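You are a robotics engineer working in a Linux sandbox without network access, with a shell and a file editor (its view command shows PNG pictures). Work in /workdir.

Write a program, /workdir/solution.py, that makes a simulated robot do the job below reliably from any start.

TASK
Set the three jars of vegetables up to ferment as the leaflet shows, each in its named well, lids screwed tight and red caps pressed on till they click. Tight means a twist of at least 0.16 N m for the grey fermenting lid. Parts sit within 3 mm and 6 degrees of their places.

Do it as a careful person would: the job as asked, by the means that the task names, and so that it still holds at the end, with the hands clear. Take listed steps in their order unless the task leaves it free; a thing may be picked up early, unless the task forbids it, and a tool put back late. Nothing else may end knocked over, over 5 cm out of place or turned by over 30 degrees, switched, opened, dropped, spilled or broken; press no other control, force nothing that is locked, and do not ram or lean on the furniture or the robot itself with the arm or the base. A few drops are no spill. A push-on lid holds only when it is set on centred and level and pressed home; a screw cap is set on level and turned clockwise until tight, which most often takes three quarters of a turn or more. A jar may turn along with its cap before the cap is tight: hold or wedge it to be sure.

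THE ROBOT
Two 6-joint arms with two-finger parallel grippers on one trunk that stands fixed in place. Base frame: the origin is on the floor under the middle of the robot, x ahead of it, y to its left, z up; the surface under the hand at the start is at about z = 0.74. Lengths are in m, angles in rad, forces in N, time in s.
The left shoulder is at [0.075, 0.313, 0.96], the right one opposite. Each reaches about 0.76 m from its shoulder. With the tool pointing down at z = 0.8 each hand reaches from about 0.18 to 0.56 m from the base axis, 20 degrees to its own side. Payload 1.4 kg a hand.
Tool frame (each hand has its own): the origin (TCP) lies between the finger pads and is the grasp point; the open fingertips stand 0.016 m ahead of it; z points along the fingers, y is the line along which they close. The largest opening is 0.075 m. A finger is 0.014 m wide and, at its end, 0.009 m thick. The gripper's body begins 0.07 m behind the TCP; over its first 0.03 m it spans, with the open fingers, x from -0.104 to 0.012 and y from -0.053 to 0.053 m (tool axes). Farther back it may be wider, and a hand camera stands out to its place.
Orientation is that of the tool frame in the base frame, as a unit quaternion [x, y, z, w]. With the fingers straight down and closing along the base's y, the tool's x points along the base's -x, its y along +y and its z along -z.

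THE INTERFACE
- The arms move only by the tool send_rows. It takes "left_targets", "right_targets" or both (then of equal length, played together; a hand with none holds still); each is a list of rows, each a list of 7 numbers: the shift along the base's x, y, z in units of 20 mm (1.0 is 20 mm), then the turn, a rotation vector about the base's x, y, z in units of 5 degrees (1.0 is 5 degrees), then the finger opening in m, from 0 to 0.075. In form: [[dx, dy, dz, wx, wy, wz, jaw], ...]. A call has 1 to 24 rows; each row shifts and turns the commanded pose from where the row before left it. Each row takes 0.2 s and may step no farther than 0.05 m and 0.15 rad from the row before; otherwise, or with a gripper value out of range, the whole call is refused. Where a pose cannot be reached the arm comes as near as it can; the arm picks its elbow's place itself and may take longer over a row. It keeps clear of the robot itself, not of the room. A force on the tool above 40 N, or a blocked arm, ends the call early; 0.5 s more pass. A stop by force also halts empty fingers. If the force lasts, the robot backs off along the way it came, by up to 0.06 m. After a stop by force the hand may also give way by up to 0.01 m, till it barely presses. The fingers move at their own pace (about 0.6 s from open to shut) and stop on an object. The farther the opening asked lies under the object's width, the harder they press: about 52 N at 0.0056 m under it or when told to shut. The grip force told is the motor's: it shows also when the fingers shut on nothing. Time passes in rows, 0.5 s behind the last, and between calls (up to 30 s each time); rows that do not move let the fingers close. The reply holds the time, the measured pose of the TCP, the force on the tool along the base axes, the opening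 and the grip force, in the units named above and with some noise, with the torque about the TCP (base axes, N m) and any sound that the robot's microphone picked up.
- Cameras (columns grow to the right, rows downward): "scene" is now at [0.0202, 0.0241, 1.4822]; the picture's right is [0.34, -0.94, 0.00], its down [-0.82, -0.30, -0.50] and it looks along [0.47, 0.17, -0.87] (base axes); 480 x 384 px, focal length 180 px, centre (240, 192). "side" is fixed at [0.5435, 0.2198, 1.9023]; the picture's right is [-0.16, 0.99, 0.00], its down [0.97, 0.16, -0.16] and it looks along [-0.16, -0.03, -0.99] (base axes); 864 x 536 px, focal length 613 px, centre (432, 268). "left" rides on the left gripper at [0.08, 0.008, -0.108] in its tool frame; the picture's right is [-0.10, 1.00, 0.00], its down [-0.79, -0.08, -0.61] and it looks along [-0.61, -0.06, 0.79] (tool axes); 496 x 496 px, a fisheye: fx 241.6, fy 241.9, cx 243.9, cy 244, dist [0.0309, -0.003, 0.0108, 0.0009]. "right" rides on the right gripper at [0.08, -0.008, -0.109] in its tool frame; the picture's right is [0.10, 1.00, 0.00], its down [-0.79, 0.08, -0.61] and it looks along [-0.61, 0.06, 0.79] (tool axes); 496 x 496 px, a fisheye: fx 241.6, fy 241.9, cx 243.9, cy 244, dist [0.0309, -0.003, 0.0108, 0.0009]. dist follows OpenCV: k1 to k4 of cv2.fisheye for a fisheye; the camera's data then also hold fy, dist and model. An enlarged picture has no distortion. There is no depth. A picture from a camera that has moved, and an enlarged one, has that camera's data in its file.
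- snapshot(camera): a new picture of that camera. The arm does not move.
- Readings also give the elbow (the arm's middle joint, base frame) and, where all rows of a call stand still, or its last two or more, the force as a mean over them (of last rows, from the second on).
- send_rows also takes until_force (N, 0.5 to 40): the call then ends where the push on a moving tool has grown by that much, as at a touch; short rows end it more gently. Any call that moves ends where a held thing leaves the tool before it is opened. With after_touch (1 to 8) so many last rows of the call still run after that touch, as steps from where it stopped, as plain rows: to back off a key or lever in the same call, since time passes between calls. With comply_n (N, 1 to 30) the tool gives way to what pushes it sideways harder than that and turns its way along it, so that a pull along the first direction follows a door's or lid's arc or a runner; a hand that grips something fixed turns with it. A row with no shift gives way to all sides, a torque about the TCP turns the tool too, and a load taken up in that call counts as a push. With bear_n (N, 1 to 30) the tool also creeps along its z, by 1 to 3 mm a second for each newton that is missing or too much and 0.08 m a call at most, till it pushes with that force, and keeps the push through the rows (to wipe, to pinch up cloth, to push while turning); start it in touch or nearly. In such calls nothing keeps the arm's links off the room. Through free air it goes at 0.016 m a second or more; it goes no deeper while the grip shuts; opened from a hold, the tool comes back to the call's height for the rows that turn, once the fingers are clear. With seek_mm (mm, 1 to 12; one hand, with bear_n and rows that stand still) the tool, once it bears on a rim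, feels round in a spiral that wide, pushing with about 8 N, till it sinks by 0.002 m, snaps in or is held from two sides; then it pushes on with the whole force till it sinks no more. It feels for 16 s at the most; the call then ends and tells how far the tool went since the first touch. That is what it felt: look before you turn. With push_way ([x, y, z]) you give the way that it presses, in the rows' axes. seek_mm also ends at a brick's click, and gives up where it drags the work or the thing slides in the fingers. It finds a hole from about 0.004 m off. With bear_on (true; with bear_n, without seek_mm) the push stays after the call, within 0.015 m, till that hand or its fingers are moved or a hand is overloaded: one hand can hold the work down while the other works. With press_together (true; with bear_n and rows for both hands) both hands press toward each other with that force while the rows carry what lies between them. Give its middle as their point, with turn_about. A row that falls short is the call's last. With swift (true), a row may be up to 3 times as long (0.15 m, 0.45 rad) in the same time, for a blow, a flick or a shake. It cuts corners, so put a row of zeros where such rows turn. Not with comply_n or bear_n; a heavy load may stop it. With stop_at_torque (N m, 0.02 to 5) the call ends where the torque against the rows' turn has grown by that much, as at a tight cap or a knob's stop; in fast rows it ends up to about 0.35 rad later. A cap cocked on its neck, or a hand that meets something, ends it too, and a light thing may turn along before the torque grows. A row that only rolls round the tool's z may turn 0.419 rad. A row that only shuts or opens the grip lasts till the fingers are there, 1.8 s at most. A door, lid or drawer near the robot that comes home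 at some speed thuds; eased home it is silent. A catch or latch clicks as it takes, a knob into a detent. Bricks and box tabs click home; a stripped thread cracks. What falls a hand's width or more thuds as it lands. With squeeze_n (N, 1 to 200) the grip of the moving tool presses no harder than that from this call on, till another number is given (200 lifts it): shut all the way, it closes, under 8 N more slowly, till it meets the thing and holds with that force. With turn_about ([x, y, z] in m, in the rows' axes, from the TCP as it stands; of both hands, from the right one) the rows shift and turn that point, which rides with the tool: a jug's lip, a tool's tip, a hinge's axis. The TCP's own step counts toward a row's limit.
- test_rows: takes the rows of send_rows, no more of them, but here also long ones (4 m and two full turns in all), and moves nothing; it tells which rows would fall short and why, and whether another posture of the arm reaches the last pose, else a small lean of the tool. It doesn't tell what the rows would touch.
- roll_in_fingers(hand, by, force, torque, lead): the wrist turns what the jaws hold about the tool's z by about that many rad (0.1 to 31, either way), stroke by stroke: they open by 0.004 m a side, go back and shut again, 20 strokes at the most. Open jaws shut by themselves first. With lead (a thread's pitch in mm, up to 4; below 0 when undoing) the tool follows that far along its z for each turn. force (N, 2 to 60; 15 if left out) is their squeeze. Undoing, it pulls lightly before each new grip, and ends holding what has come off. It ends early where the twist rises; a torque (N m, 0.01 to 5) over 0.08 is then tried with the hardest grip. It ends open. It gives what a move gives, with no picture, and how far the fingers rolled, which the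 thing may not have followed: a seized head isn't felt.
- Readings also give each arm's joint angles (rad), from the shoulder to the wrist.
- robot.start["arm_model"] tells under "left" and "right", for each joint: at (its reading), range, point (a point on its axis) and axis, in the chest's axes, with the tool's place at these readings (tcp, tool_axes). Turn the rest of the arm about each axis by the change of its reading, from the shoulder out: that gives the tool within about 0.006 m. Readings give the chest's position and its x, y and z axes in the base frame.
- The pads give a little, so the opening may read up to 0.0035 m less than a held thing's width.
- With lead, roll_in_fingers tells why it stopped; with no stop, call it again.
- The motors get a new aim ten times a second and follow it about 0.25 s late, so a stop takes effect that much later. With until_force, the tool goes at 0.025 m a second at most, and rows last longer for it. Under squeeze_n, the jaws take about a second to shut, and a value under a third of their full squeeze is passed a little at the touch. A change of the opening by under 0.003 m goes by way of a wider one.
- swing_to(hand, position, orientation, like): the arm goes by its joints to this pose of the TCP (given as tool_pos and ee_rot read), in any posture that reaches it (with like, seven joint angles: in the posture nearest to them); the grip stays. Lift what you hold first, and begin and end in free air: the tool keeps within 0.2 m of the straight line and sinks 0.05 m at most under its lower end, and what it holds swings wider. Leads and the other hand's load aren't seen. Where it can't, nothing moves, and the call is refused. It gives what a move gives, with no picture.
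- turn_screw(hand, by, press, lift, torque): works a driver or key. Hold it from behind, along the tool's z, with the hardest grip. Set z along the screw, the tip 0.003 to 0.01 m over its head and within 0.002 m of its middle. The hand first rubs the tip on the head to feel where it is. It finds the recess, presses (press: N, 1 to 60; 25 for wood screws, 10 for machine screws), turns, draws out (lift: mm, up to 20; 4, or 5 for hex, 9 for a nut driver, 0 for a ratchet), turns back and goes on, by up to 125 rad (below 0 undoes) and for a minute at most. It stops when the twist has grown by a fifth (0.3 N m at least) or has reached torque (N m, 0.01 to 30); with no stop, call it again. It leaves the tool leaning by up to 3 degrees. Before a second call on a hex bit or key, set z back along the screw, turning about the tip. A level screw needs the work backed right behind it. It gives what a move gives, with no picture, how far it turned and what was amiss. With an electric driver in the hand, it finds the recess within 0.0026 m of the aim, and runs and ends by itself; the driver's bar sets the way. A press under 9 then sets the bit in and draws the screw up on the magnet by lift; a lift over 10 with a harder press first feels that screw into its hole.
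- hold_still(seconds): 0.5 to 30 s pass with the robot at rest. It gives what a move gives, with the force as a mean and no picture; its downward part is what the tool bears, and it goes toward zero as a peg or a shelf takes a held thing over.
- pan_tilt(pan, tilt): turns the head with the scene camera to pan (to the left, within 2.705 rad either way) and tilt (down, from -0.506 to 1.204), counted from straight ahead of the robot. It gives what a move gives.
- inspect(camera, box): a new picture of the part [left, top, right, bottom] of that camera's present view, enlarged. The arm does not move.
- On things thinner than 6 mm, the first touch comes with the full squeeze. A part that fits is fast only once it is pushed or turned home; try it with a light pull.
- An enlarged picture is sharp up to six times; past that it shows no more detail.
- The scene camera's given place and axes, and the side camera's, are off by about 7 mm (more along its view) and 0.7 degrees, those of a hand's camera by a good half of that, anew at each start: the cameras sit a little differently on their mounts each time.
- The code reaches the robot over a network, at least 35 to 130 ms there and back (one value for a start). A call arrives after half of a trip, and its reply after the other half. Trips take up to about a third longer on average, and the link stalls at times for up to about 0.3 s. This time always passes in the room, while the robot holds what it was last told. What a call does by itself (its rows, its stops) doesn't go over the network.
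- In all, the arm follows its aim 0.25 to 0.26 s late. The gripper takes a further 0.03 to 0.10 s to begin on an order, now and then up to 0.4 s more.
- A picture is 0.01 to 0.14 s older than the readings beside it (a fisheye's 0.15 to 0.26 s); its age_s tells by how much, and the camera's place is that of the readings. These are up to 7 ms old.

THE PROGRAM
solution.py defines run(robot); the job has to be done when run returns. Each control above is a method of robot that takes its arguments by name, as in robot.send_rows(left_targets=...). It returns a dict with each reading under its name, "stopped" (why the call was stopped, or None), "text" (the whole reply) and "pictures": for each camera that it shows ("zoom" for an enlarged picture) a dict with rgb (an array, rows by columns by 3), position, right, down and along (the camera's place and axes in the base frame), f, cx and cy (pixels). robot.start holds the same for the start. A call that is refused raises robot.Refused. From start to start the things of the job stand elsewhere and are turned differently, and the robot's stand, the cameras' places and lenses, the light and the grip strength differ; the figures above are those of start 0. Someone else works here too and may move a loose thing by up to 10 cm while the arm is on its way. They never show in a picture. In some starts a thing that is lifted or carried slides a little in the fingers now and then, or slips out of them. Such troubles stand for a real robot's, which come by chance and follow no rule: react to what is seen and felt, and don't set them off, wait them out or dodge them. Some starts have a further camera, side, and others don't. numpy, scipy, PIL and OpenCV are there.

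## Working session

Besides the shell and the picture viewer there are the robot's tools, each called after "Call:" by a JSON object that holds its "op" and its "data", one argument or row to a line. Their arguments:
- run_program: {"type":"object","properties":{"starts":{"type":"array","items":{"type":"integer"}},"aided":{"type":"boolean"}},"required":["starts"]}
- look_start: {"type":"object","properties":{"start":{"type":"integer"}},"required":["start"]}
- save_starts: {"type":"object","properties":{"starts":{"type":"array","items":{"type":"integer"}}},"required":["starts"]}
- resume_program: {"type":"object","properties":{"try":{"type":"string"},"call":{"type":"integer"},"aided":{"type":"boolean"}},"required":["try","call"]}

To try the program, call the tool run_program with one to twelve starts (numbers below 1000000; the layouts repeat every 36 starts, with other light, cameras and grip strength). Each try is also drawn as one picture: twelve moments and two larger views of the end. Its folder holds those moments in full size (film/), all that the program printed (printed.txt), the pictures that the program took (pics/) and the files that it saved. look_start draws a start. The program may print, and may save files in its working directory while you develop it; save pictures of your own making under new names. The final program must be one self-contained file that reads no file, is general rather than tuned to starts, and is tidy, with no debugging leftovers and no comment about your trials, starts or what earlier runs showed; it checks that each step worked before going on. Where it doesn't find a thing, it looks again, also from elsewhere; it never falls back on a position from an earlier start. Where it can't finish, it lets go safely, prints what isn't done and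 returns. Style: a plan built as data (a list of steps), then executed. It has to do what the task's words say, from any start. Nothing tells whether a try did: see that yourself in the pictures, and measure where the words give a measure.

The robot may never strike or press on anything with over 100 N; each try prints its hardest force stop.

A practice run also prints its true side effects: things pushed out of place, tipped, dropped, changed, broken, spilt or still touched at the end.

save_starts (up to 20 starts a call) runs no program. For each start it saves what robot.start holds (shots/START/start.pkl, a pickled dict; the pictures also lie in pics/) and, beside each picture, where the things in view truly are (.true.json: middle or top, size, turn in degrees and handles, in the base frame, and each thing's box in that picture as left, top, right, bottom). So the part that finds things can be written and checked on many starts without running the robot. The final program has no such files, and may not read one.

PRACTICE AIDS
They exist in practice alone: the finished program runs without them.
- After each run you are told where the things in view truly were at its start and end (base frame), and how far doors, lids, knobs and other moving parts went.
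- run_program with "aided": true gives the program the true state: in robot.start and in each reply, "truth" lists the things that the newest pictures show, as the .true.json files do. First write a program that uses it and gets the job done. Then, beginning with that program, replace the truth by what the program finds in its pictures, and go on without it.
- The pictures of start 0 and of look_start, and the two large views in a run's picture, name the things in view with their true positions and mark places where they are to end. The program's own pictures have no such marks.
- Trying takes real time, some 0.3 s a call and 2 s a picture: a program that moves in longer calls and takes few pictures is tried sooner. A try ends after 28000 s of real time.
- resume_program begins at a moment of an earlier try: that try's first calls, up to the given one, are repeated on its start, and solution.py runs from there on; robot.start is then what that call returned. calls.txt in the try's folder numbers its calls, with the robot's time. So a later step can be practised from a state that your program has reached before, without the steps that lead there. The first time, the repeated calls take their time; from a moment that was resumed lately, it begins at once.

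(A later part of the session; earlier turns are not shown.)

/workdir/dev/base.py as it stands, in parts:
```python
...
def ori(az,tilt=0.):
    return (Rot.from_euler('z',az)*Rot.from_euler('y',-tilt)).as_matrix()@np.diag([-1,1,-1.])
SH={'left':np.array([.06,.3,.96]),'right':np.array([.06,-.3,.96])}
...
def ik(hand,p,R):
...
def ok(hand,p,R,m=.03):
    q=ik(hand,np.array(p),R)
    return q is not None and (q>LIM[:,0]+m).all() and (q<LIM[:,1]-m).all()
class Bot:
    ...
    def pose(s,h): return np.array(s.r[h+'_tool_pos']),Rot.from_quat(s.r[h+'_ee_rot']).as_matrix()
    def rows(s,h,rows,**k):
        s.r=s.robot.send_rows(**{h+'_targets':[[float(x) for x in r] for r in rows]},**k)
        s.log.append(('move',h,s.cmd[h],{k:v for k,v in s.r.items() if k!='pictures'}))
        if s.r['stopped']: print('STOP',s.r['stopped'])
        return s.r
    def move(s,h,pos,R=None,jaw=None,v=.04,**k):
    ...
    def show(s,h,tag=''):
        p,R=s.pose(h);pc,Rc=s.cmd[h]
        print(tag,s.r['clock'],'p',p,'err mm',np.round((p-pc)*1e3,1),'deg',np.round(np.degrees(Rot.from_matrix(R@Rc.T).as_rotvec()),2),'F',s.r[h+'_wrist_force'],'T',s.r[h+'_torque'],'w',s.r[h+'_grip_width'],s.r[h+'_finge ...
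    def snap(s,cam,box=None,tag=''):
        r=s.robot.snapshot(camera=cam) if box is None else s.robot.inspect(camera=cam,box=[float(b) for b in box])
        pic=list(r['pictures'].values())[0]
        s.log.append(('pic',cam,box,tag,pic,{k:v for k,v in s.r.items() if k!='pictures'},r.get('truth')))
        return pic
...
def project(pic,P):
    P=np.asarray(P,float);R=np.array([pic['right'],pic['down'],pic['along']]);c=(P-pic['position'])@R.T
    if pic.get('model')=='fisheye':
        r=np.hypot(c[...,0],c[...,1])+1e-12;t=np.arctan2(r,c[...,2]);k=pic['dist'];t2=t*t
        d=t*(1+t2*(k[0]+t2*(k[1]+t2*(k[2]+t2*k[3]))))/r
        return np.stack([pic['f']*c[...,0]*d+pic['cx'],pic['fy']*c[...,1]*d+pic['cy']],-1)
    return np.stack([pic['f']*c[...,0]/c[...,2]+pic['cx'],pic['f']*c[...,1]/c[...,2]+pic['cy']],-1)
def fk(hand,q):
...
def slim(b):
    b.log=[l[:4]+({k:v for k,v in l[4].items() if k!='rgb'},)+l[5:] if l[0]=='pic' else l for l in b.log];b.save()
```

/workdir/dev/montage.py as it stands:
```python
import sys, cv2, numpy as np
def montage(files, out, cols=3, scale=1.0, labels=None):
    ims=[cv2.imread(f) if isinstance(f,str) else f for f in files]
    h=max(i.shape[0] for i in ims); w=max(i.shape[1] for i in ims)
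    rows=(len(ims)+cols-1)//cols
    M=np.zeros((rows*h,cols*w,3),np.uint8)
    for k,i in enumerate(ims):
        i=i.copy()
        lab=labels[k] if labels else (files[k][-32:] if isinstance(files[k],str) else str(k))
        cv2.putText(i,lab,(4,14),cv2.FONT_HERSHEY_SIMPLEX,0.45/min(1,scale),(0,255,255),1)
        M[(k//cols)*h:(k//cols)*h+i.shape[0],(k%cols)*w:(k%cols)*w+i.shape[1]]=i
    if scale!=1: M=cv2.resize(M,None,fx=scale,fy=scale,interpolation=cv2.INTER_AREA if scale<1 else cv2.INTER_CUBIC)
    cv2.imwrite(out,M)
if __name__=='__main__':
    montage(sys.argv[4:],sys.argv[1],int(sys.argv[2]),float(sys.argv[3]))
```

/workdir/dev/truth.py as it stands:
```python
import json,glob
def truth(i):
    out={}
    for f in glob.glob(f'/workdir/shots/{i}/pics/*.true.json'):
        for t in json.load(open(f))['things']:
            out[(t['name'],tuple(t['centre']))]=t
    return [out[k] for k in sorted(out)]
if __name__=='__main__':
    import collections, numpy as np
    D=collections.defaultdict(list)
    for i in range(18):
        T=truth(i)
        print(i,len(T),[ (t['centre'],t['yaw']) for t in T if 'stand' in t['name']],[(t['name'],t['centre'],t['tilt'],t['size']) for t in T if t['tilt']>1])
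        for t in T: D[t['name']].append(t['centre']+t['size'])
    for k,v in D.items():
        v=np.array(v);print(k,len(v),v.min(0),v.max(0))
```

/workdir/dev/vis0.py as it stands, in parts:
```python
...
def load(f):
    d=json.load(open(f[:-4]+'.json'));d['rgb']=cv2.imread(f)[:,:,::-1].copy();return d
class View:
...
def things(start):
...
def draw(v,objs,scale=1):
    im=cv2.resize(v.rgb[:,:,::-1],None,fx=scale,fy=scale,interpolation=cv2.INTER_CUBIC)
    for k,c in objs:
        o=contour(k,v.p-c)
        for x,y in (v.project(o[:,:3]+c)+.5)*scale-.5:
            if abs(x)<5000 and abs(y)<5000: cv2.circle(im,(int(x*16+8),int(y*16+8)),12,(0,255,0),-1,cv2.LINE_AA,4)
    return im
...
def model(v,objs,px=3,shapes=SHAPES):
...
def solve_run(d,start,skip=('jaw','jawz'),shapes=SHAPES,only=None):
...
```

```bash
cd /workdir/dev; cat > t2.py <<'EOF'
from base import *
from scipy.optimize import least_squares
def rot(w): return Rot.from_rotvec(w).as_matrix()
def axes(h,q):
    p,R=fk(h,q);J=[]
    for j in range(6):
        d=q.copy();d[j]+=1e-6;p2,R2=fk(h,d);J.append(np.r_[(p2-p)/1e-6,Rot.from_matrix(R2@R.T).as_rotvec()/1e-6])
    return p,R,np.array(J).T
def grav(h,q):
    # potential of point masses
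    def U(q):
        p,R=fk(h,q);W=p-.1663*R[:,2]-.0439*R[:,0];e=q[1]+q[2]-np.arctan2(.06,.245)
        z1=.264*np.cos(q[1]);z2=z1+.2523*np.cos(e)
        return 9.81*(1.2*z1/2+1.0*(z1+z2)/2+.4*z2+.4*(W[2]-.96)+.7*((W+.07*R[:,2])[2]-.96))
    return np.array([-(U(q+1e-5*e)-U(q))/1e-5 for e in np.eye(6)])
for st in (0,4):
    out=pickle.load(open(f'pnp{st}.pkl','rb'));out=[o for o in out if o['fit'][0]>.5]
    A=[];y=[];W=[]
    for i,o in enumerate(out):
        p,R,J=axes('left',o['q']);tau=grav('left',o['q']);Q=o['R']@o['R0'].T
        w=Rot.from_matrix(Q).as_rotvec();dt=o['p']+Q@(o['tcp']-o['p0'])-o['tcp']
        S=lambda v:np.array([[0,-v[2],v[1]],[v[2],0,-v[0]],[-v[1],v[0],0]])
        mount=np.block([[R,-S(p-o['p0'])@R],[0*R,R]]);base=np.block([[np.eye(3),-S(p-SH['left'])],[0*R,np.eye(3)]])
        dq=np.sign(o['q']-out[i-1]['q'])*(abs(o['q']-out[i-1]['q'])>.004)
        o['dq']=np.where(dq!=0,dq,out[i-1].get('dq',0))
        A.append(np.c_[J,J*tau,mount,base,J*o['dq']]);y.append(np.r_[dt,w]);W.append(1 if o['tag']=='rand' else .3)
    print('tau',tau)
    A=np.array(A);y=np.array(y);W=np.array(W);sg=np.array([1e-3]*3+[.003]*3)
    for name,pr in (('offs+mount',[.03]*6+[1e-9]*6+[.004]*3+[.007]*3+[1e-9]*12),('+flex',[.03]*6+[.01]*6+[.004]*3+[.007]*3+[1e-9]*12),('+base',[.03]*6+[.01]*6+[.004]*3+[.007]*3+[.005]*6+[1e-9]*6),('+play',[.03]*6+[.01]*6+[.004]*3+[.007]*3+[1e-9]*6+[.01]*6)):
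        pr=np.array(pr);B=(A/sg[None,:,None]*W[:,None,None]).reshape(-1,30)*pr;t=(y/sg*W[:,None]).ravel()
        x=np.linalg.solve(B.T@B+np.eye(30),B.T@t)*pr;res=(y-A@x)
        print(st,name,'rms mm',np.round(res[W==1,:3].std(0)*1e3,2),'deg',np.round(np.degrees(res[W==1,3:].std(0)),2),'| small',np.round(res[W<1,:3].std(0)*1e3,2))
        print('   off',np.round(np.degrees(x[:6]),2),'flex deg/Nm',np.round(np.degrees(x[6:12]),2),'mount',np.round(x[12:15]*1e3,1),np.round(np.degrees(x[15:18]),2),'base',np.round(x[18:24]*1e3,1),'play',np.round(np.degrees(x[24:]),2))
EOF
python3 t2.py
```

```text
tau [-0.      9.8115  4.9144 -0.0159 -0.0001  0.    ]
0 offs+mount rms mm [1.76 2.06 1.98] deg [0.4  0.49 0.2 ] | small [0.56 0.88 0.36]
   off [ 0.17  1.65 -1.06  0.89  0.3   1.22] flex deg/Nm [ 0. -0.  0.  0.  0.  0.] mount [  2.3  -3.5 -16.2] [-0.08  0.56  0.03] base [ 0. -0. -0. -0. -0. -0.] play [-0. -0.  0. -0.  0. -0.]
0 +flex rms mm [1.77 2.12 1.  ] deg [0.39 0.47 0.2 ] | small [0.56 0.88 0.36]
   off [ 0.19  2.62 -3.81  0.93  0.33  1.24] flex deg/Nm [ 0.   -0.1   0.53 -0.61  0.21  0.  ] mount [  2.4  -3.4 -16.9] [-0.06  0.51  0.02] base [ 0. -0.  0. -0. -0. -0.] play [-0. -0.  0. -0.  0. -0.]
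0 +base rms mm [1.79 1.49 0.91] deg [0.25 0.4  0.2 ] | small [0.57 0.86 0.38]
   off [-0.09  2.42 -1.19 -0.31  0.24  0.97] flex deg/Nm [ 0.   -0.05  0.49 -0.3   0.95  0.  ] mount [  2.3  -3.7 -12.4] [-0.05  0.11  0.03] base [  5.1  -1.4   9.    0.7 -19.6   0. ] play [-0. -0.  0.  0. -0. -0.]
0 +play rms mm [1.81 1.95 0.94] deg [0.39 0.47 0.2 ] | small [0.53 0.84 0.35]
   off [ 0.21  2.4  -3.87  0.9   0.33  1.24] flex deg/Nm [ 0.   -0.08  0.56 -0.64  0.36  0.  ] mount [  2.1  -3.4 -16.9] [-0.05  0.52  0.02] base [ 0. -0.  0.  0. -0. -0.] play [-0.09 -0.08 -0.01 -0.01  0.03 -0.06]
tau [-0.      7.8539  4.8759  0.002   0.0023  0.    ]
4 offs+mount rms mm [2.07 3.24 2.72] deg [0.34 0.32 0.16] | small [0.52 0.7  0.31]
   off [ 1.29 -2.51  3.45 -3.91  1.08 -3.39] flex deg/Nm [ 0.  0. -0. -0.  0. -0.] mount [-2.8  1.2  1. ] [ 0.44 -0.45  0.17] base [-0. -0.  0.  0. -0. -0.] play [ 0.  0. -0. -0. -0. -0.]
4 +flex rms mm [2.04 3.38 1.51] deg [0.32 0.39 0.16] | small [0.53 0.7  0.28]
   off [ 1.25 -4.09  4.88 -3.61  1.04 -3.42] flex deg/Nm [ 0.    0.15 -0.32  0.95  0.74 -0.  ] mount [-2.9  1.   3.7] [ 0.41 -0.44  0.18] base [-0. -0. -0.  0. -0. -0.] play [ 0. -0. -0. -0. -0. -0.]
4 +base rms mm [0.97 0.91 0.63] deg [0.17 0.3  0.15] | small [0.55 0.75 0.29]
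   off [ 0.26  0.44 -1.12 -2.73  1.18 -4.32] flex deg/Nm [ 0.    0.01  0.14  0.16  0.15 -0.  ] mount [-1.9  0.8  1.3] [ 0.7  -0.38  0.21] base [-12.9  -5.3  -0.9  -2.   -8.2  -0.1] play [-0. -0.  0. -0. -0. -0.]
4 +play rms mm [1.98 3.   1.45] deg [0.33 0.39 0.22] | small [0.58 1.01 0.27]
   off [ 1.21 -3.99  4.94 -3.61  1.05 -3.41] flex deg/Nm [ 0.    0.15 -0.36  0.94  0.41 -0.  ] mount [-2.2  1.1  3.5] [ 0.41 -0.4   0.18] base [-0. -0. -0.  0. -0. -0.] play [ 0.15 -0.02 -0.02 -0.03 -0.06 -0.07]
```

```bash
cd /workdir/dev
export OMP_NUM_THREADS=1 OPENBLAS_NUM_THREADS=1; cat > t3.py <<'EOF'
from vis0 import *
from montage import montage
cv2.setNumThreads(1)
out=solve_run('../runs/006_start0',0);fs=sorted(glob.glob('../runs/006_start0/pics/*zoom.png'));O=things(0);ims=[];Z=[]
for o,f in zip(out,fs):
    v=View(load(f));v.R,v.p=o['R'],o['p'];print(o['fit'])
    ims.append(draw(v,[x for x in O if np.linalg.norm(x[1]-v.p)<.3]));o['zoom']=f
pickle.dump(out,open('pnp006.pkl','wb'))
montage(ims[:11]+[ims[0]*0],'m.png',4)
EOF
time python3 t3.py
```

```text
(np.float32(0.55747163), 307)
(np.float32(0.5748519), 391)
(np.float32(0.61868936), 418)
(np.float32(0.6367027), 507)
(np.float32(0.40474886), 603)
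(np.float32(0.5803849), 666)
(np.float32(0.7016967), 493)
(np.float32(0.67433167), 536)
(np.float32(0.6803442), 736)
(np.float32(0.67166823), 200)
(np.float32(0.6325145), 491)
(np.float32(0.7328738), 381)
real	0m15.272s
user	0m11.976s
sys	0m2.871s
```

View /workdir/dev/m.png

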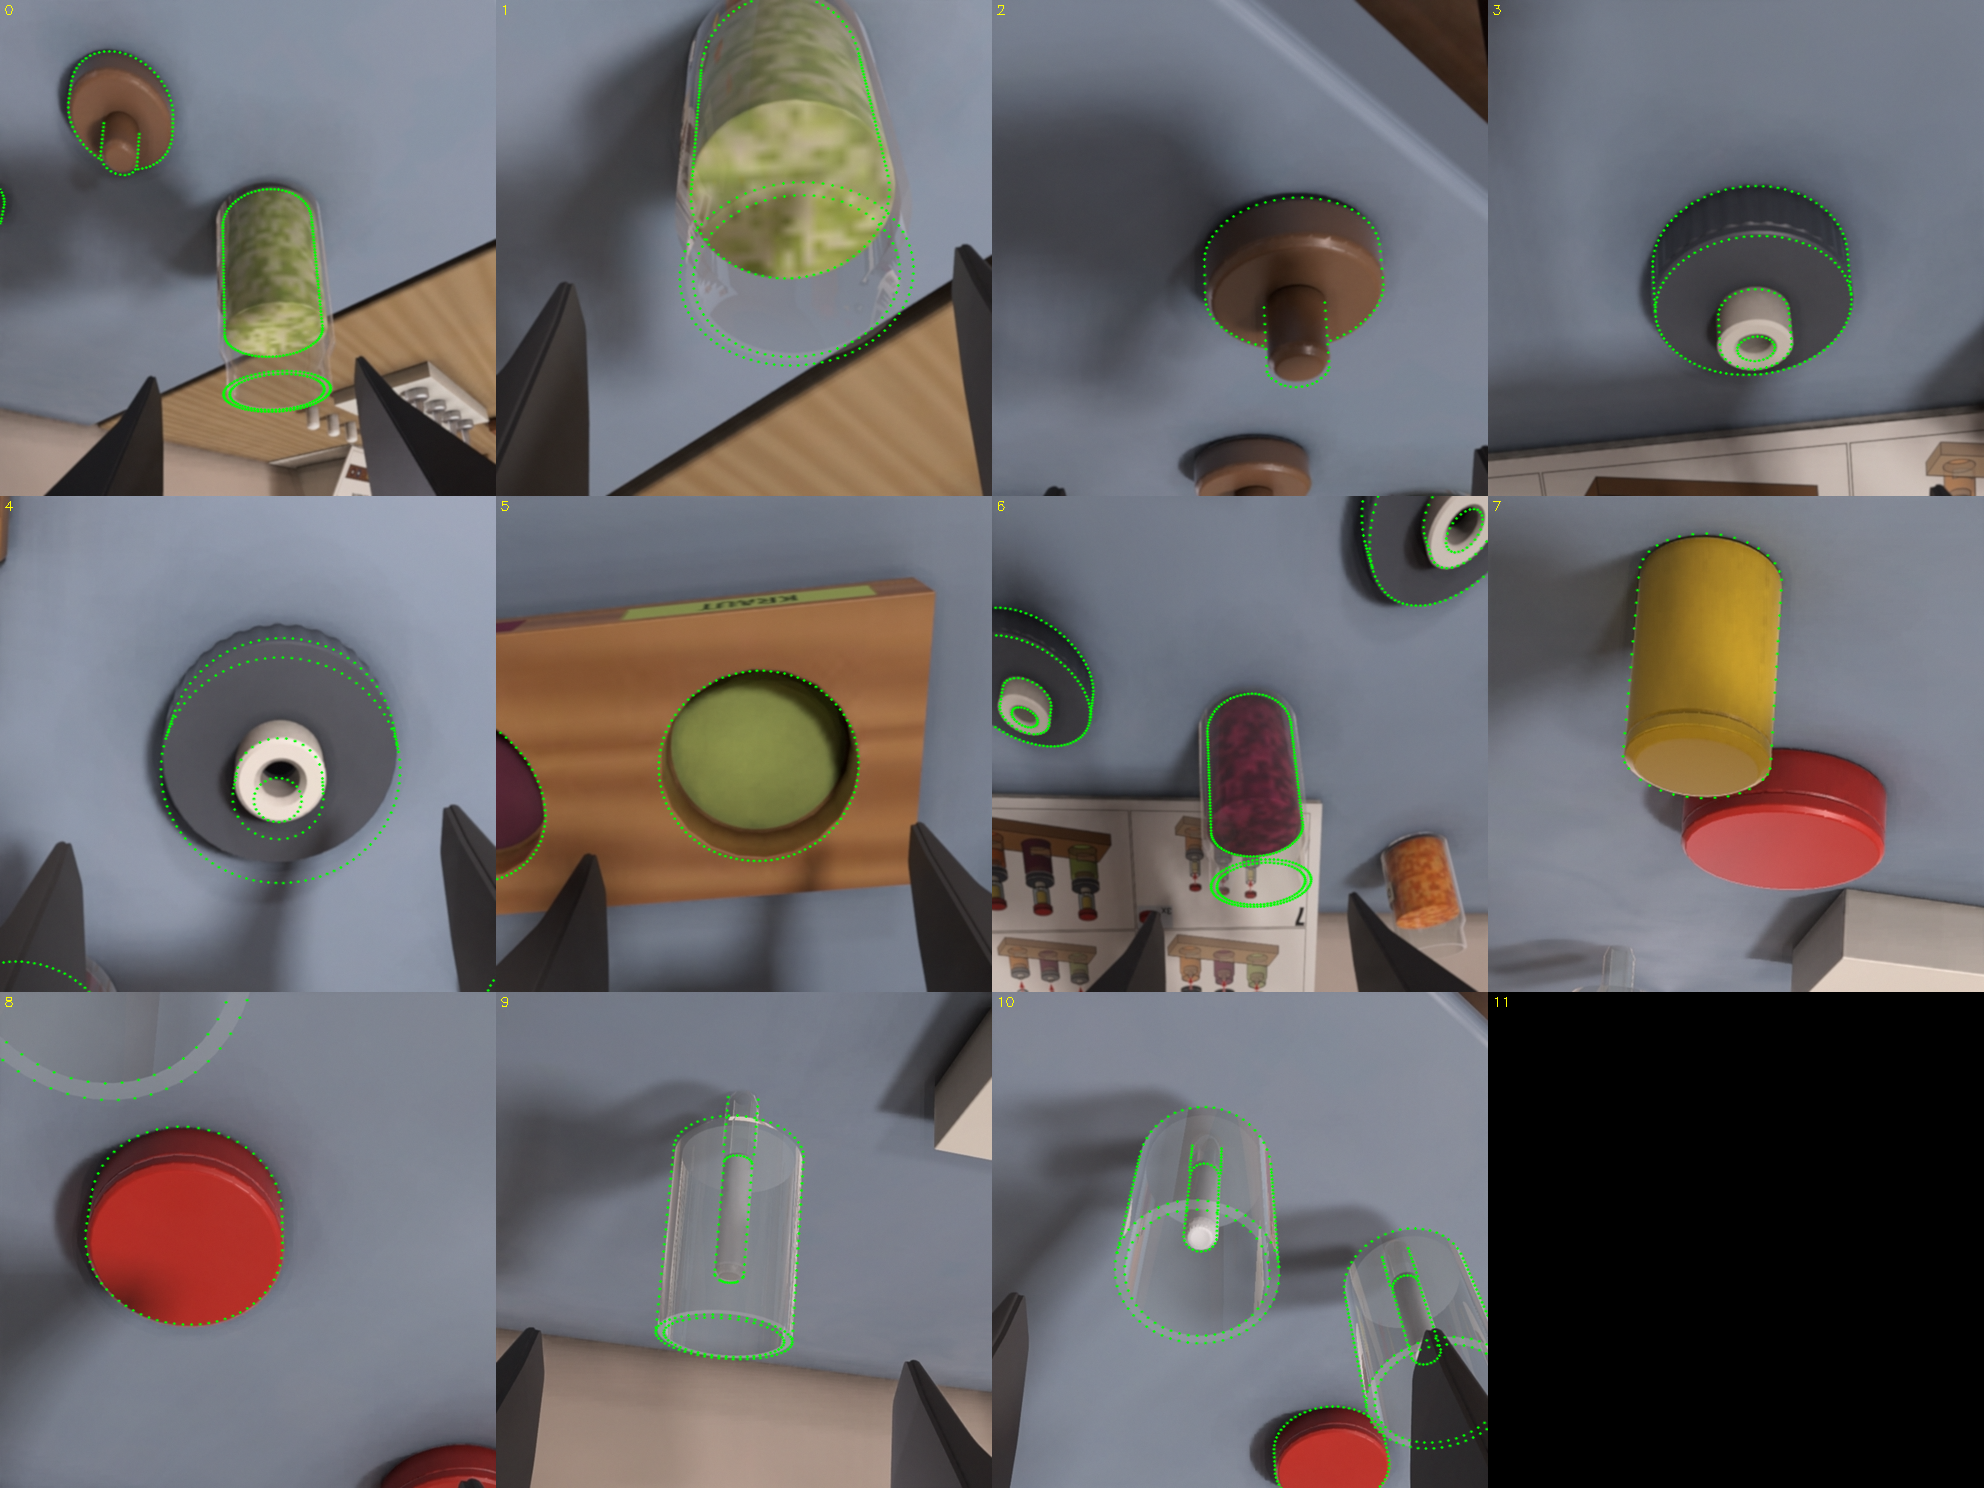

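```bash
cd /workdir; cat > solution.py <<'EOF'
import sys; sys.path.insert(0,'/workdir/dev')
from base import *
def run(robot):
    b=Bot(robot);h='right'
    b.move('left',[.10,.62,1.0],ori(1.45,.2))
    b.move(h,[.10,-.62,1.0],ori(-1.45,.2))
    for pan,tilt in((0.2,.95),):
        b.r=robot.pan_tilt(pan=pan,tilt=tilt);print(list(b.r['pictures']));pic=b.snap('scene')
        u=project(pic,[[x,y,.76] for x in(.22,.85) for y in(-.45,.8)]);print(u)
        b.snap('scene',[*u.min(0).clip(0),*np.minimum(u.max(0),[480,384])])
    b.move(h,[.35,-.3,1.05],ori(0,.8))
    b.r=robot.pan_tilt(pan=-.2,tilt=.6);pic=b.snap('scene');C=np.array(pic['position'])
    p=np.array([.42,.0,1.12]);d=(p+[0,-.08,0]-C);d/=np.linalg.norm(d)
    z=np.cross([0,0,1],d);z/=np.linalg.norm(z)
    for y,jaw in((d,.075),(-d,.075),(np.cross(d,z),.075),(-np.cross(d,z),.075),(np.cross(d,z),0),(-np.cross(d,z),0)):
        R=np.c_[np.cross(y,z),y,z]
        print(ok(h,p,R),ik(h,p,R))
        if not ok(h,p,R,0): continue
        b.move(h,p,R,jaw);b.rows(h,[[0]*6+[jaw]]*3)
        u=project(pic,p-.09*z);b.snap('scene',[u[0]-60,u[1]-48,u[0]+60,u[1]+48],tag='hand')
    slim(b)
EOF
```

```text
(no output)
```

Call:
{"op": "run_program", "data": {
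  "starts": [9],
  "aided": true
}}

```text
start 9: the program ran to its end; ended at 24 s after 17 calls; force stops 0; side effects: none; picture: runs/008_start9/film.png
truly, at the start (base frame, m): fermenting jar stand middle [0.482, 0.117, 0.754], turned -89.0 degrees; kraut jar middle [0.748, 0.387, 0.792], turned 84.0 degrees; stoneware weight middle [0.388, 0.282, 0.755], turned 90.0 degrees; clear airlock middle [0.607, 0.147, 0.774], turned -28.0 degrees; yellow airlock float middle [0.576, 0.096, 0.755], turned 84.0 degrees; beet jar middle [0.536, 0.366, 0.792], turned -84.0 degrees; stoneware weight middle [0.579, 0.275, 0.755], turned -59.0 degrees; clear airlock middle [0.797, -0.182, 0.774], turned -80.0 degrees; yellow airlock float middle [0.527, -0.22, 0.755], turned 117.0 degrees; carrot jar middle [0.632, 0.375, 0.792], turned 86.0 degrees; stoneware weight middle [0.419, 0.592, 0.755], turned -129.0 degrees; clear airlock middle [0.578, -0.399, 0.774], turned 151.0 degrees; yellow airlock float middle [0.392, -0.327, 0.755], turned 135.0 degrees; grey fermenting lid middle [0.518, 0.586, 0.754], turned 103.0 degrees; red airlock cap middle [0.733, -0.185, 0.746], turned 105.0 degrees; grey fermenting lid middle [0.476, -0.14, 0.754], turned -14.0 degrees
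truly, at the end (base frame, m): fermenting jar stand middle [0.482, 0.117, 0.754], turned -89.0 degrees; kraut jar middle [0.748, 0.387, 0.792], turned 84.0 degrees; stoneware weight middle [0.388, 0.282, 0.755], turned 90.0 degrees; clear airlock middle [0.607, 0.147, 0.774], turned -28.0 degrees; yellow airlock float middle [0.576, 0.096, 0.755], turned 84.0 degrees; beet jar middle [0.536, 0.366, 0.792], turned -84.0 degrees; stoneware weight middle [0.579, 0.275, 0.755], turned -59.0 degrees; clear airlock middle [0.797, -0.182, 0.774], turned -80.0 degrees; yellow airlock float middle [0.527, -0.22, 0.755], turned 117.0 degrees; carrot jar middle [0.632, 0.375, 0.792], turned 86.0 degrees; stoneware weight middle [0.419, 0.592, 0.755], turned -129.0 degrees; clear airlock middle [0.578, -0.399, 0.774], turned 151.0 degrees; yellow airlock float middle [0.392, -0.327, 0.755], turned 135.0 degrees; grey fermenting lid middle [0.518, 0.586, 0.754], turned 103.0 degrees; red airlock cap middle [0.733, -0.185, 0.746], turned 105.0 degrees; grey fermenting lid middle [0.476, -0.14, 0.754], turned -14.0 degrees
[]
[[390.6043 298.5082]
 [ 58.3586 228.2106]
 [361.6071 162.1662]
 [136.6177 131.0524]]
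False [ 0.4374  0.0935  2.2728 -0.7955  0.5996 -2.3275]
True [ 0.3442  0.1934  1.8944 -0.517   0.5064  0.8141]
False [ 0.3465  0.2805  2.0518 -0.7614  0.5087  2.3849]
True [ 0.4344 -0.0048  2.1055 -0.53    0.5965 -0.7567]
False [ 0.3465  0.2805  2.0518 -0.7614  0.5087  2.3849]
True [ 0.4344 -0.0048  2.1055 -0.53    0.5965 -0.7567]
```

```bash
cd /workdir/dev; cat > t4.py <<'EOF'
from vis0 import *
from montage import montage
d='../runs/008_start9';log=[l for l in pickle.load(open(d+'/log.pkl','rb')) if l[0]=='pic'];fs=sorted(glob.glob(d+'/pics/*.png'))[4:];print(len(log),fs)
ims=[]
for l,f in zip(log,fs):
    v=View(load(f));im=cv2.resize(v.rgb[:,:,::-1],None,fx=1.4,fy=1.4,interpolation=cv2.INTER_CUBIC)
    if l[3]=='hand':
        im=(255*(im/255.)**.6).astype(np.uint8)
        p=np.array(l[5]['right_tool_pos']);R=Rot.from_quat(l[5]['right_ee_rot']).as_matrix()
        a=0 if abs(R[:,1]@v.R[:,2])>.7 else 1
        for i in range(-6,7):
            for j in range(-12,2):
                x,y=v.project(p+.02*i*R[:,a]+.02*j*R[:,2])*1.4;cv2.circle(im,(int(x),int(y)),2,(0,0,255) if i==0 and j==0 else (255,200,0) if i>0 else (0,255,0),-1)
    ims.append(im)
montage(ims[:6],'m.png',3)
EOF
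python3 t4.py
```

```text
6 ['../runs/008_start9/pics/005_scene.png', '../runs/008_start9/pics/006_zoom.png', '../runs/008_start9/pics/009_scene.png', '../runs/008_start9/pics/012_zoom.png', '../runs/008_start9/pics/016_zoom.png', '../runs/008_start9/pics/019_zoom.png']
```

View /workdir/dev/m.png

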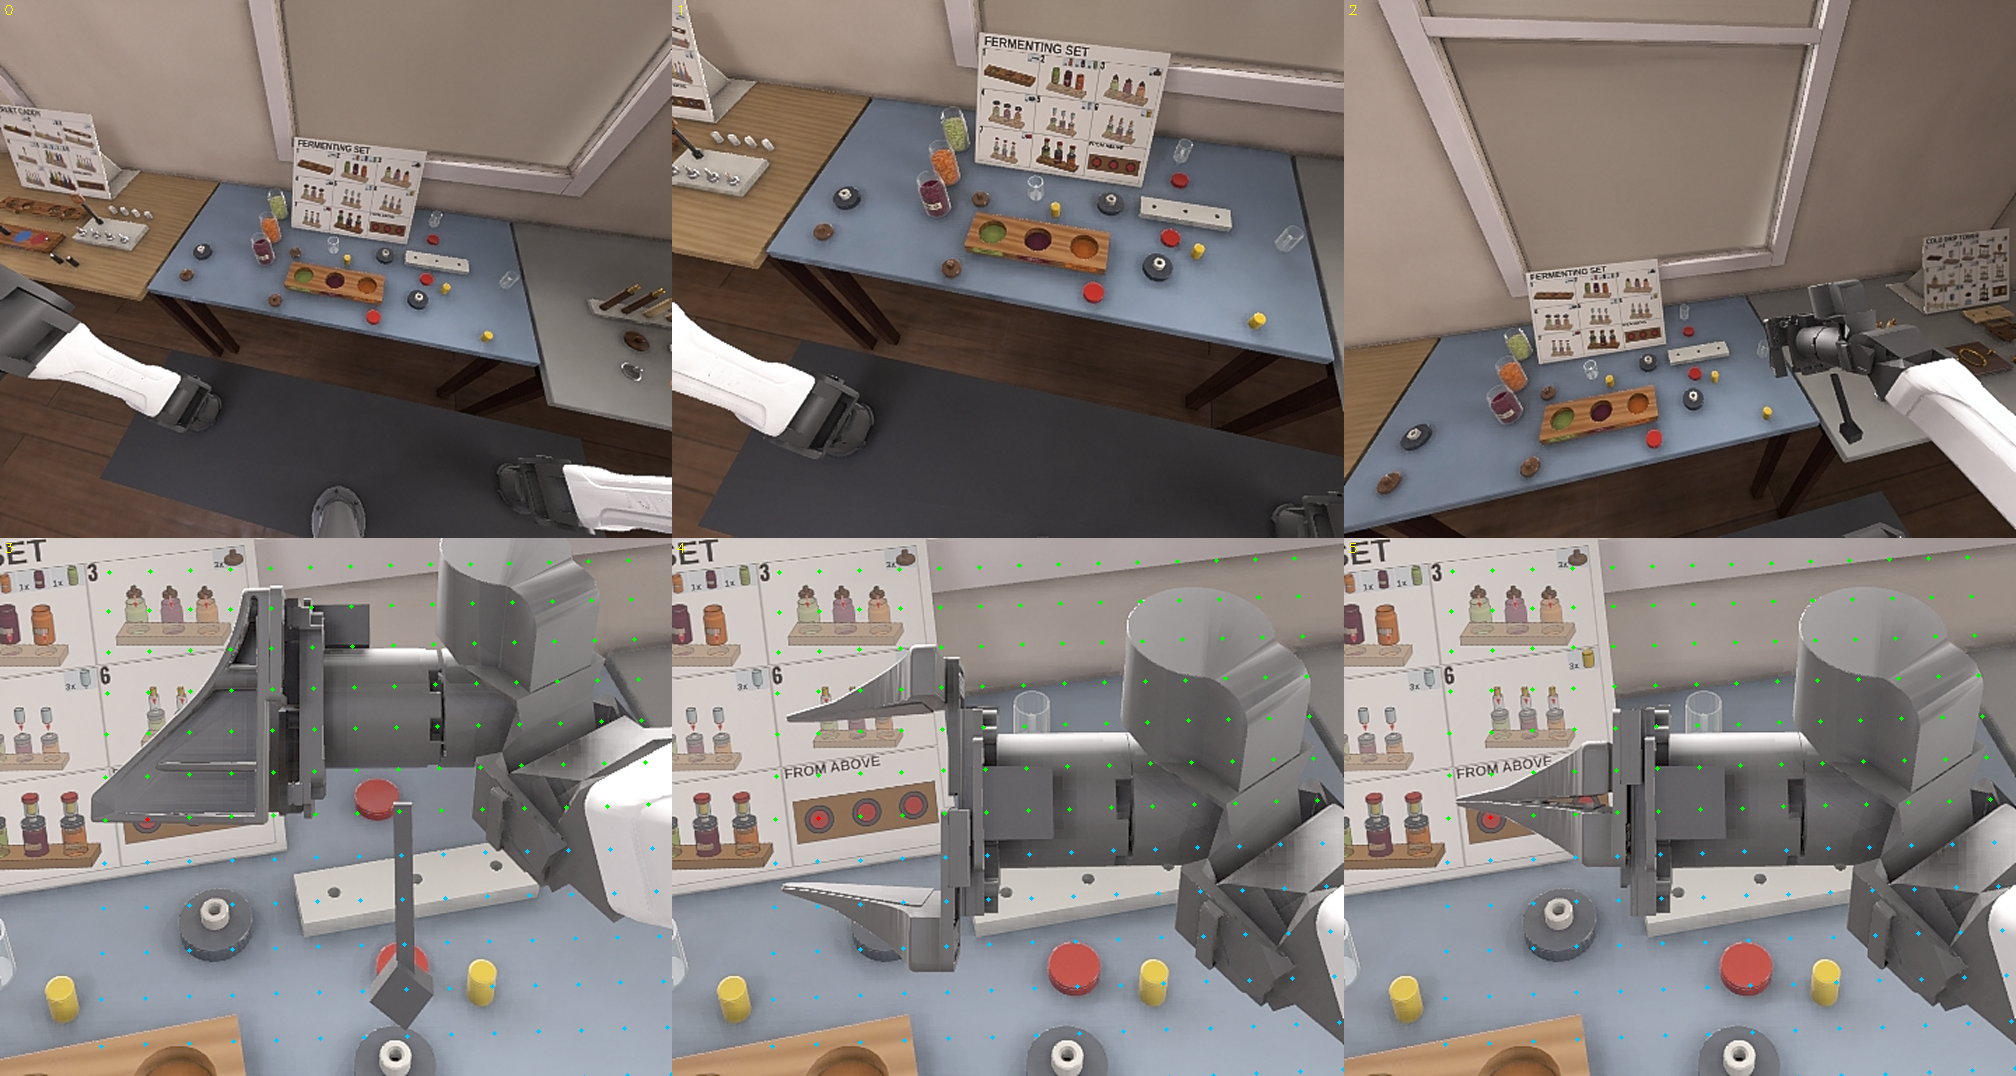

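```bash
cd /workdir/dev
cat > t5.py <<'EOF'
from base import *
for st in (0,4):
    log=pickle.load(open(f'../runs/007_start{st}/log.pkl','rb'))
    mv=[l for l in log if l[0]=='move']
    E=[];D=[];prev=None
    for k in range(0,2*97,2):
        qc=ik('left',*mv[k][2]);a=np.delete(mv[k][3]['left_joint angles'],2);b=np.delete(mv[k+1][3]['left_joint angles'],2)
        if prev is not None and (k<2*73 and st==0 and (k//2-1)%12 in(0,2,3,4,8,9,11) or k>2*88 and st==0): print(np.round(np.degrees(qc-prev),1),np.round(np.degrees(a-qc),2),np.round(np.degrees(b-qc),2))
        if prev is not None: E.append(b-qc);D.append(qc-prev)
        prev=qc
    E=np.degrees(E);D=np.degrees(D)
    for j in range(6):
        print(st,j,['%.2f+-%.2f'%(E[m,j].mean(),E[m,j].std()) for m in ((D[:,j]>.5)&(D[:,j]<3),(D[:,j]<-.5)&(D[:,j]>-3),D[:,j]>3,D[:,j]<-3)])
EOF
python3 t5.py
```

```text
[ 1. -0.  0.  0.  0. -0.] [-0.24 -0.22  0.28 -0.04 -0.39 -0.11] [ 0.05  0.06 -0.12 -0.04 -0.27 -0.11]
[ 1.  0. -0.  0.  0.  0.] [ 0.06  0.06 -0.12 -0.04 -0.27 -0.11] [ 0.06  0.06 -0.12 -0.04 -0.27 -0.11]
[-1. -0.  0.  0.  0. -0.] [-0.03  0.06 -0.12 -0.04 -0.39 -0.11] [-0.03  0.06 -0.12 -0.04 -0.39 -0.11]
[-1.  0.  0.  0.  0. -0.] [ 0.17  0.06 -0.   -0.04 -0.27 -0.11] [ 0.17  0.06 -0.   -0.04 -0.27 -0.11]
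[-1.  0.  0.  0.  0. -0.] [-0.02  0.06  0.11 -0.04 -0.27 -0.17] [-0.02 -0.05  0.11 -0.04 -0.27 -0.17]
[1. 0. 0. 0. 0. 0.] [-0.21  0.06  0.11 -0.04 -0.27 -0.17] [-0.16 -0.05  0.11 -0.04 -0.27 -0.17]
[ 1.  0. -0.  0.  0. -0.] [-0.21  0.06  0.11 -0.04 -0.39 -0.17] [-0.21  0.06  0.11 -0.04 -0.39 -0.17]
[-0.  1. -0.  0.  0. -0.] [-0.04 -0.48  0.28 -0.15 -0.27 -0.11] [-0.04 -0.48  0.28 -0.15 -0.27 -0.11]
[ 0.  1. -0.  0.  0.  0.] [-0.04 -0.36  0.28 -0.15 -0.27 -0.17] [-0.04 -0.24  0.23 -0.04 -0.27 -0.17]
[-0. -1.  0. -0.  0. -0.] [ 0.08  0.13  0.23 -0.04 -0.27 -0.11] [ 0.08  0.13  0.23 -0.04 -0.27 -0.11]
[ 0. -1. -0.  0.  0.  0.] [ 0.08  0.44  0.11 -0.04 -0.27 -0.11] [ 0.08  0.15  0.11 -0.15 -0.27 -0.11]
[-0. -1. -0.  0.  0. -0.] [ 0.08  0.03  0.4  -0.15 -0.27 -0.11] [ 0.08  0.03  0.51 -0.15 -0.27 -0.11]
[0. 1. 0. 0. 0. 0.] [-0.04 -0.23  0.28 -0.15 -0.27 -0.11] [-0.04 -0.23  0.28 -0.15 -0.27 -0.11]
[ 0.  1.  0. -0.  0.  0.] [-0.04 -0.45  0.4  -0.27 -0.27 -0.11] [-0.04 -0.22  0.4  -0.15 -0.27 -0.11]
[-0. -0.  1.  0.  0. -0.] [ 0.08 -0.17  0.31 -0.15 -0.27 -0.11] [-0.04 -0.17  0.31 -0.15 -0.27 -0.11]
[ 0. -0.  1.  0.  0.  0.] [-0.04 -0.17  0.32 -0.04 -0.27 -0.11] [ 0.08 -0.17  0.2  -0.04 -0.27 -0.11]
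[-0.  0. -1.  0.  0. -0.] [ 0.08 -0.05  0.   -0.04 -0.22 -0.11] [ 0.08 -0.05  0.   -0.04 -0.22 -0.11]
[ 0. -0. -1.  0.  0.  0.] [ 0.08 -0.17  0.49 -0.15 -0.22 -0.11] [ 0.19 -0.17  0.37 -0.15 -0.22 -0.11]
[-0.  0. -1.  0.  0. -0.] [-0.04 -0.05  0.3  -0.27 -0.27 -0.17] [-0.04 -0.05  0.3  -0.27 -0.27 -0.17]
[ 0. -0.  1.  0.  0.  0.] [ 0.08 -0.17  0.28 -0.27 -0.22 -0.11] [ 0.08 -0.05  0.22 -0.27 -0.22 -0.11]
[-0.  0.  1. -0.  0. -0.] [-0.04 -0.05  0.11 -0.15 -0.27 -0.11] [-0.04 -0.05  0.11 -0.15 -0.27 -0.11]
[-0.   0.  -0.   1.5  0.  -0. ] [ 0.08 -0.05 -0.   -0.56 -0.22 -0.11] [ 0.08 -0.05 -0.12 -0.16 -0.27 -0.11]
[-0.   0.   0.   1.5  0.  -0. ] [ 0.08 -0.05  0.11 -0.76 -0.27 -0.11] [ 0.08 -0.05  0.11 -0.53 -0.22 -0.11]
[ 0.  -0.  -0.  -1.5  0.   0. ] [ 0.19 -0.05  0.11  0.46 -0.22 -0.11] [ 0.19 -0.05  0.11  0.46 -0.22 -0.11]
[-0.   0.  -0.  -1.5  0.  -0. ] [-0.04 -0.05  0.11  0.64 -0.22 -0.11] [ 0.08 -0.05  0.11  0.35 -0.22 -0.11]
[ 0.  -0.   0.  -1.5  0.   0. ] [-0.04  0.06 -0.    0.57 -0.22 -0.11] [ 0.08  0.06 -0.    0.34 -0.22 -0.11]
[-0.   0.  -0.   1.5  0.  -0. ] [-0.04  0.06 -0.   -0.65 -0.22 -0.11] [-0.04  0.06  0.11 -0.65 -0.27 -0.11]
[ 0.  -0.   0.   1.5  0.   0. ] [ 0.08 -0.05  0.4  -0.84 -0.22 -0.11] [ 0.08 -0.05  0.4  -0.72 -0.22 -0.11]
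[0.  0.  0.  0.  1.5 0. ] [ 0.08 -0.05  0.23 -0.55 -0.8  -0.11] [ 0.08 -0.05  0.23 -0.55 -0.57 -0.11]
[0.  0.  0.  0.  1.5 0. ] [-0.04 -0.05  0.11 -0.44 -0.88 -0.11] [ 0.08 -0.05  0.11 -0.44 -0.71 -0.11]
[ 0.   0.   0.   0.  -1.5 -0. ] [ 0.19 -0.05  0.11 -0.32  0.62 -0.11] [ 0.19  0.06  0.11 -0.32  0.62 -0.11]
[ 0.   0.   0.   0.  -1.5  0. ] [ 0.08  0.06 -0.   -0.32  0.8  -0.11] [ 0.08  0.06  0.11 -0.32  0.29 -0.11]
[ 0.   0.   0.   0.  -1.5 -0. ] [ 0.08  0.06  0.11 -0.32  0.79 -0.11] [ 0.08  0.06 -0.   -0.27  0.62 -0.11]
[0.  0.  0.  0.  1.5 0. ] [ 0.08  0.06 -0.   -0.32 -0.48 -0.11] [ 0.08  0.06 -0.   -0.27 -0.48 -0.11]
[ 0.   0.   0.   0.   1.5 -0. ] [ 0.08  0.06  0.23 -0.27 -0.79 -0.11] [ 0.08  0.06  0.23 -0.27 -0.62 -0.11]
[0.  0.  0.  0.  0.  2.5] [ 0.08  0.06  0.23 -0.27 -0.62 -0.9 ] [ 0.08  0.06  0.23 -0.27 -0.62 -0.61]
[0.  0.  0.  0.  0.  2.5] [-0.04  0.06 -0.   -0.27 -0.62 -0.91] [-0.04  0.06 -0.   -0.27 -0.62 -0.62]
[ 0.   0.   0.   0.   0.  -2.5] [ 0.08  0.06 -0.   -0.27 -0.5   0.67] [ 0.08  0.06 -0.   -0.27 -0.5   0.5 ]
[ 0.   0.   0.   0.   0.  -2.5] [ 0.08  0.06  0.11 -0.27 -0.5   0.82] [ 0.08  0.06  0.11 -0.27 -0.5   0.42]
[ 0.   0.   0.   0.   0.  -2.5] [-0.04  0.06 -0.   -0.27 -0.5   0.8 ] [ 0.08  0.06 -0.   -0.27 -0.5   0.51]
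[0.  0.  0.  0.  0.  2.5] [ 0.08  0.06 -0.   -0.27 -0.5  -0.67] [ 0.08  0.06 -0.   -0.27 -0.5  -0.39]
[0.  0.  0.  0.  0.  2.5] [ 0.08  0.06  0.23 -0.27 -0.5  -0.69] [ 0.08 -0.05  0.23 -0.27 -0.5  -0.4 ]
[-28.8 -21.8  27.8  -3.8 -18.9 -28.5] [ 0.31  0.62 -0.04 -0.74  1.36  1.91] [ 0.14  0.74 -0.04 -0.74  0.67  0.71]
[ 39.   22.9 -25.1   0.1   8.2  12.7] [-0.11  0.13  0.47 -1.48 -0.5  -0.33] [-0.11  0.3   0.13 -0.97 -0.39 -0.22]
[  1.5   8.1 -15.1  24.1   2.2  -2.5] [-0.16 -0.04  0.31 -2.39 -0.74  0.93] [-0.16  0.07  0.2  -0.9  -0.57  0.53]
[  9.2   5.8 -11.8  22.9   3.3  -7.6] [-0.15  0.16 -0.01 -1.5  -0.68  1.04] [-0.15  0.16 -0.01 -0.46 -0.5   0.52]
[-33.3 -20.7  33.6 -47.    4.   24.1] [ 0.1   0.73 -0.2   1.12 -0.35 -0.81] [ 0.1   0.73 -0.09  0.26 -0.35 -0.29]
[ 12.9   3.2  -5.8   3.4 -13.1 -19.5] [-0.13  0.06  0.44 -1.4   0.7   1.46] [-0.01  0.18  0.33 -1.17  0.41  0.83]
[  9.8  42.  -60.5  51.8   9.1 -24.5] [-0.05  0.1   0.04 -2.41 -0.68  1.17] [-0.05  0.38 -0.47 -0.23 -0.27  0.59]
[-23.7 -11.8  22.6 -10.7   0.   18.9] [ 0.21  0.93 -0.64  0.7   0.01 -0.85] [ 0.09  0.82 -0.53  0.42  0.01 -0.33]
0 0 ['-0.05+-0.15', '0.04+-0.09', '0.05+-0.18', '0.08+-0.10']
0 1 ['-0.28+-0.09', '0.21+-0.13', '-0.05+-0.30', '0.40+-0.24']
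0 2 ['0.18+-0.13', '0.25+-0.17', '0.09+-0.27', '0.34+-0.44']
0 3 ['-0.59+-0.24', '0.31+-0.17', '-0.76+-0.28', '0.04+-0.39']
0 4 ['-0.57+-0.07', '0.49+-0.15', '-0.42+-0.16', '0.46+-0.15']
0 5 ['-0.41+-0.22', '0.54+-0.06', '-0.28+-0.09', '0.66+-0.13']
4 0 ['-0.11+-0.02', '0.03+-0.06', '-0.10+-0.15', '-0.09+-0.11']
4 1 ['-0.09+-0.24', '0.43+-0.13', '0.02+-0.23', '0.33+-0.24']
4 2 ['-0.18+-0.18', '-0.15+-0.19', '-0.31+-0.19', '-0.22+-0.38']
4 3 ['-0.15+-0.07', '0.52+-0.28', '-0.28+-0.16', '0.58+-0.35']
4 4 ['-0.48+-0.13', '0.53+-0.22', '-0.46+-0.14', '0.53+-0.09']
4 5 ['-0.36+-0.12', '0.40+-0.13', '-0.34+-0.17', '0.35+-0.11']
```

```bash
cd /workdir
cat > solution.py <<'EOF'
import sys; sys.path.insert(0,'/workdir/dev')
from base import *
def run(robot):
    b=Bot(robot);h='left'
    out=open('out.txt','w');import contextlib
    with contextlib.redirect_stdout(out):
      for deg,xy in((0,[.33,.40]),(10,[.33,.40]),(22,[.33,.40]),(45,[.33,.42]),(66,[.66,.66])):
        a=np.arctan2(xy[1]-.3,xy[0]-.06);R=ori(a,np.radians(deg))
        if deg==66: b.move(h,[.5,.55,1.0],R);b.move(h,[*xy,.95],R)
        b.move(h,[*xy,.88],R,0.);b.move(h,[*xy,.80]);b.rows(h,[[0]*7]*2);b.show(h,f'tilt {deg} free')
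        b.move(h,[*xy,.73],v=.005,until_force=5);b.show(h,'touch');print(b.r['text'].split('\n')[0])
        b.rows(h,[[0]*7]*2);b.show(h,'rest');b.snap(h,tag='touch')
        b.cmd[h]=b.pose(h)
        for k in range(6):
            b.rows(h,[[0,0,-.15,0,0,0,0]]+[[0]*7]*3);b.cmd[h]=(b.cmd[h][0]-[0,0,.003],b.cmd[h][1]);b.show(h,'press');print('     dq',np.degrees(np.delete(b.r[h+'_joint angles'],2)-ik(h,*b.cmd[h])).round(2))
            if b.r['stopped'] or b.r[h+'_wrist_force'][2]>25: break
        b.snap(h,tag='press')
        b.move(h,b.cmd[h][0]+[0,0,.1]);b.rows(h,[[0]*7]*2);b.show(h,'up');b.cmd[h]=b.pose(h)
    slim(b)
EOF
cd dev; python3 -c "
from truth import truth
for i in (10,):
  for t in truth(i): print(t['name'],t['centre'])" | grep -v airl
```

```text
beet jar [0.352, 0.339, 0.792]
carrot jar [0.516, 0.354, 0.792]
fermenting jar stand [0.315, 0.06, 0.754]
grey fermenting lid [0.434, -0.002, 0.754]
grey fermenting lid [0.484, 0.253, 0.754]
kraut jar [0.479, 0.512, 0.792]
stoneware weight [0.308, 0.258, 0.755]
stoneware weight [0.369, 0.466, 0.755]
stoneware weight [0.428, 0.154, 0.755]
```

```bash
cd /workdir; python3 - <<'EOF'
s=open('solution.py').read()
s=s.replace("h='left'","h='right'").replace("((0,[.33,.40]),(10,[.33,.40]),(22,[.33,.40]),(45,[.33,.42]),(66,[.66,.66]))","((0,[.38,-.30]),(10,[.38,-.30]),(22,[.38,-.30]),(45,[.52,-.32]),(66,[.72,-.32]))").replace("xy[1]-.3,","xy[1]+.3,").replace("[.5,.55,1.0]","[.6,-.32,.9]").replace("[*xy,.95]","[*xy,.9]")
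open('solution.py','w').write(s)
EOF
```

```text
(no output)
```

Call:
{"op": "run_program", "data": {
  "starts": [16],
  "aided": true
}}

```text
start 16: the program ran to its end; ended at 76 s after 66 calls; force stops 0; side effects: none; picture: runs/009_start16/film.png
truly, at the start (base frame, m): fermenting jar stand middle [0.434, 0.221, 0.754], turned -90.0 degrees; kraut jar middle [0.486, 0.688, 0.792], turned -56.0 degrees; stoneware weight middle [0.564, 0.362, 0.755], turned -96.0 degrees; clear airlock middle [0.721, -0.09, 0.774], turned 22.0 degrees; yellow airlock float middle [0.391, -0.012, 0.755], turned -3.0 degrees; beet jar middle [0.428, 0.487, 0.792], turned -107.0 degrees; stoneware weight middle [0.483, 0.595, 0.755], turned -11.0 degrees; clear airlock middle [0.621, -0.03, 0.774], turned 168.0 degrees; yellow airlock float middle [0.445, 0.024, 0.755], turned -129.0 degrees; carrot jar middle [0.62, 0.616, 0.792], turned -93.0 degrees; stoneware weight middle [0.378, 0.61, 0.755], turned 110.0 degrees; clear airlock middle [0.61, -0.215, 0.774], turned 138.0 degrees; yellow airlock float middle [0.384, -0.119, 0.755], turned 85.0 degrees; grey fermenting lid middle [0.572, 0.441, 0.754], turned 61.0 degrees; red airlock cap middle [0.468, -0.206, 0.746], turned -86.0 degrees; grey fermenting lid middle [0.561, 0.185, 0.754], turned -69.0 degrees
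truly, at the end (base frame, m): fermenting jar stand middle [0.434, 0.221, 0.754], turned -90.0 degrees; kraut jar middle [0.486, 0.688, 0.792], turned -56.0 degrees; stoneware weight middle [0.564, 0.362, 0.755], turned -96.0 degrees; clear airlock middle [0.721, -0.09, 0.774], turned 22.0 degrees; yellow airlock float middle [0.391, -0.012, 0.755], turned -3.0 degrees; beet jar middle [0.428, 0.487, 0.792], turned -107.0 degrees; stoneware weight middle [0.483, 0.595, 0.755], turned -11.0 degrees; clear airlock middle [0.621, -0.03, 0.774], turned 168.0 degrees; yellow airlock float middle [0.445, 0.024, 0.755], turned -129.0 degrees; carrot jar middle [0.62, 0.616, 0.792], turned -93.0 degrees; stoneware weight middle [0.378, 0.61, 0.755], turned 110.0 degrees; clear airlock middle [0.61, -0.215, 0.774], turned 138.0 degrees; yellow airlock float middle [0.384, -0.119, 0.755], turned 85.0 degrees; grey fermenting lid middle [0.572, 0.441, 0.754], turned 61.0 degrees; red airlock cap middle [0.468, -0.206, 0.746], turned -86.0 degrees; grey fermenting lid middle [0.561, 0.185, 0.754], turned -69.0 degrees
```

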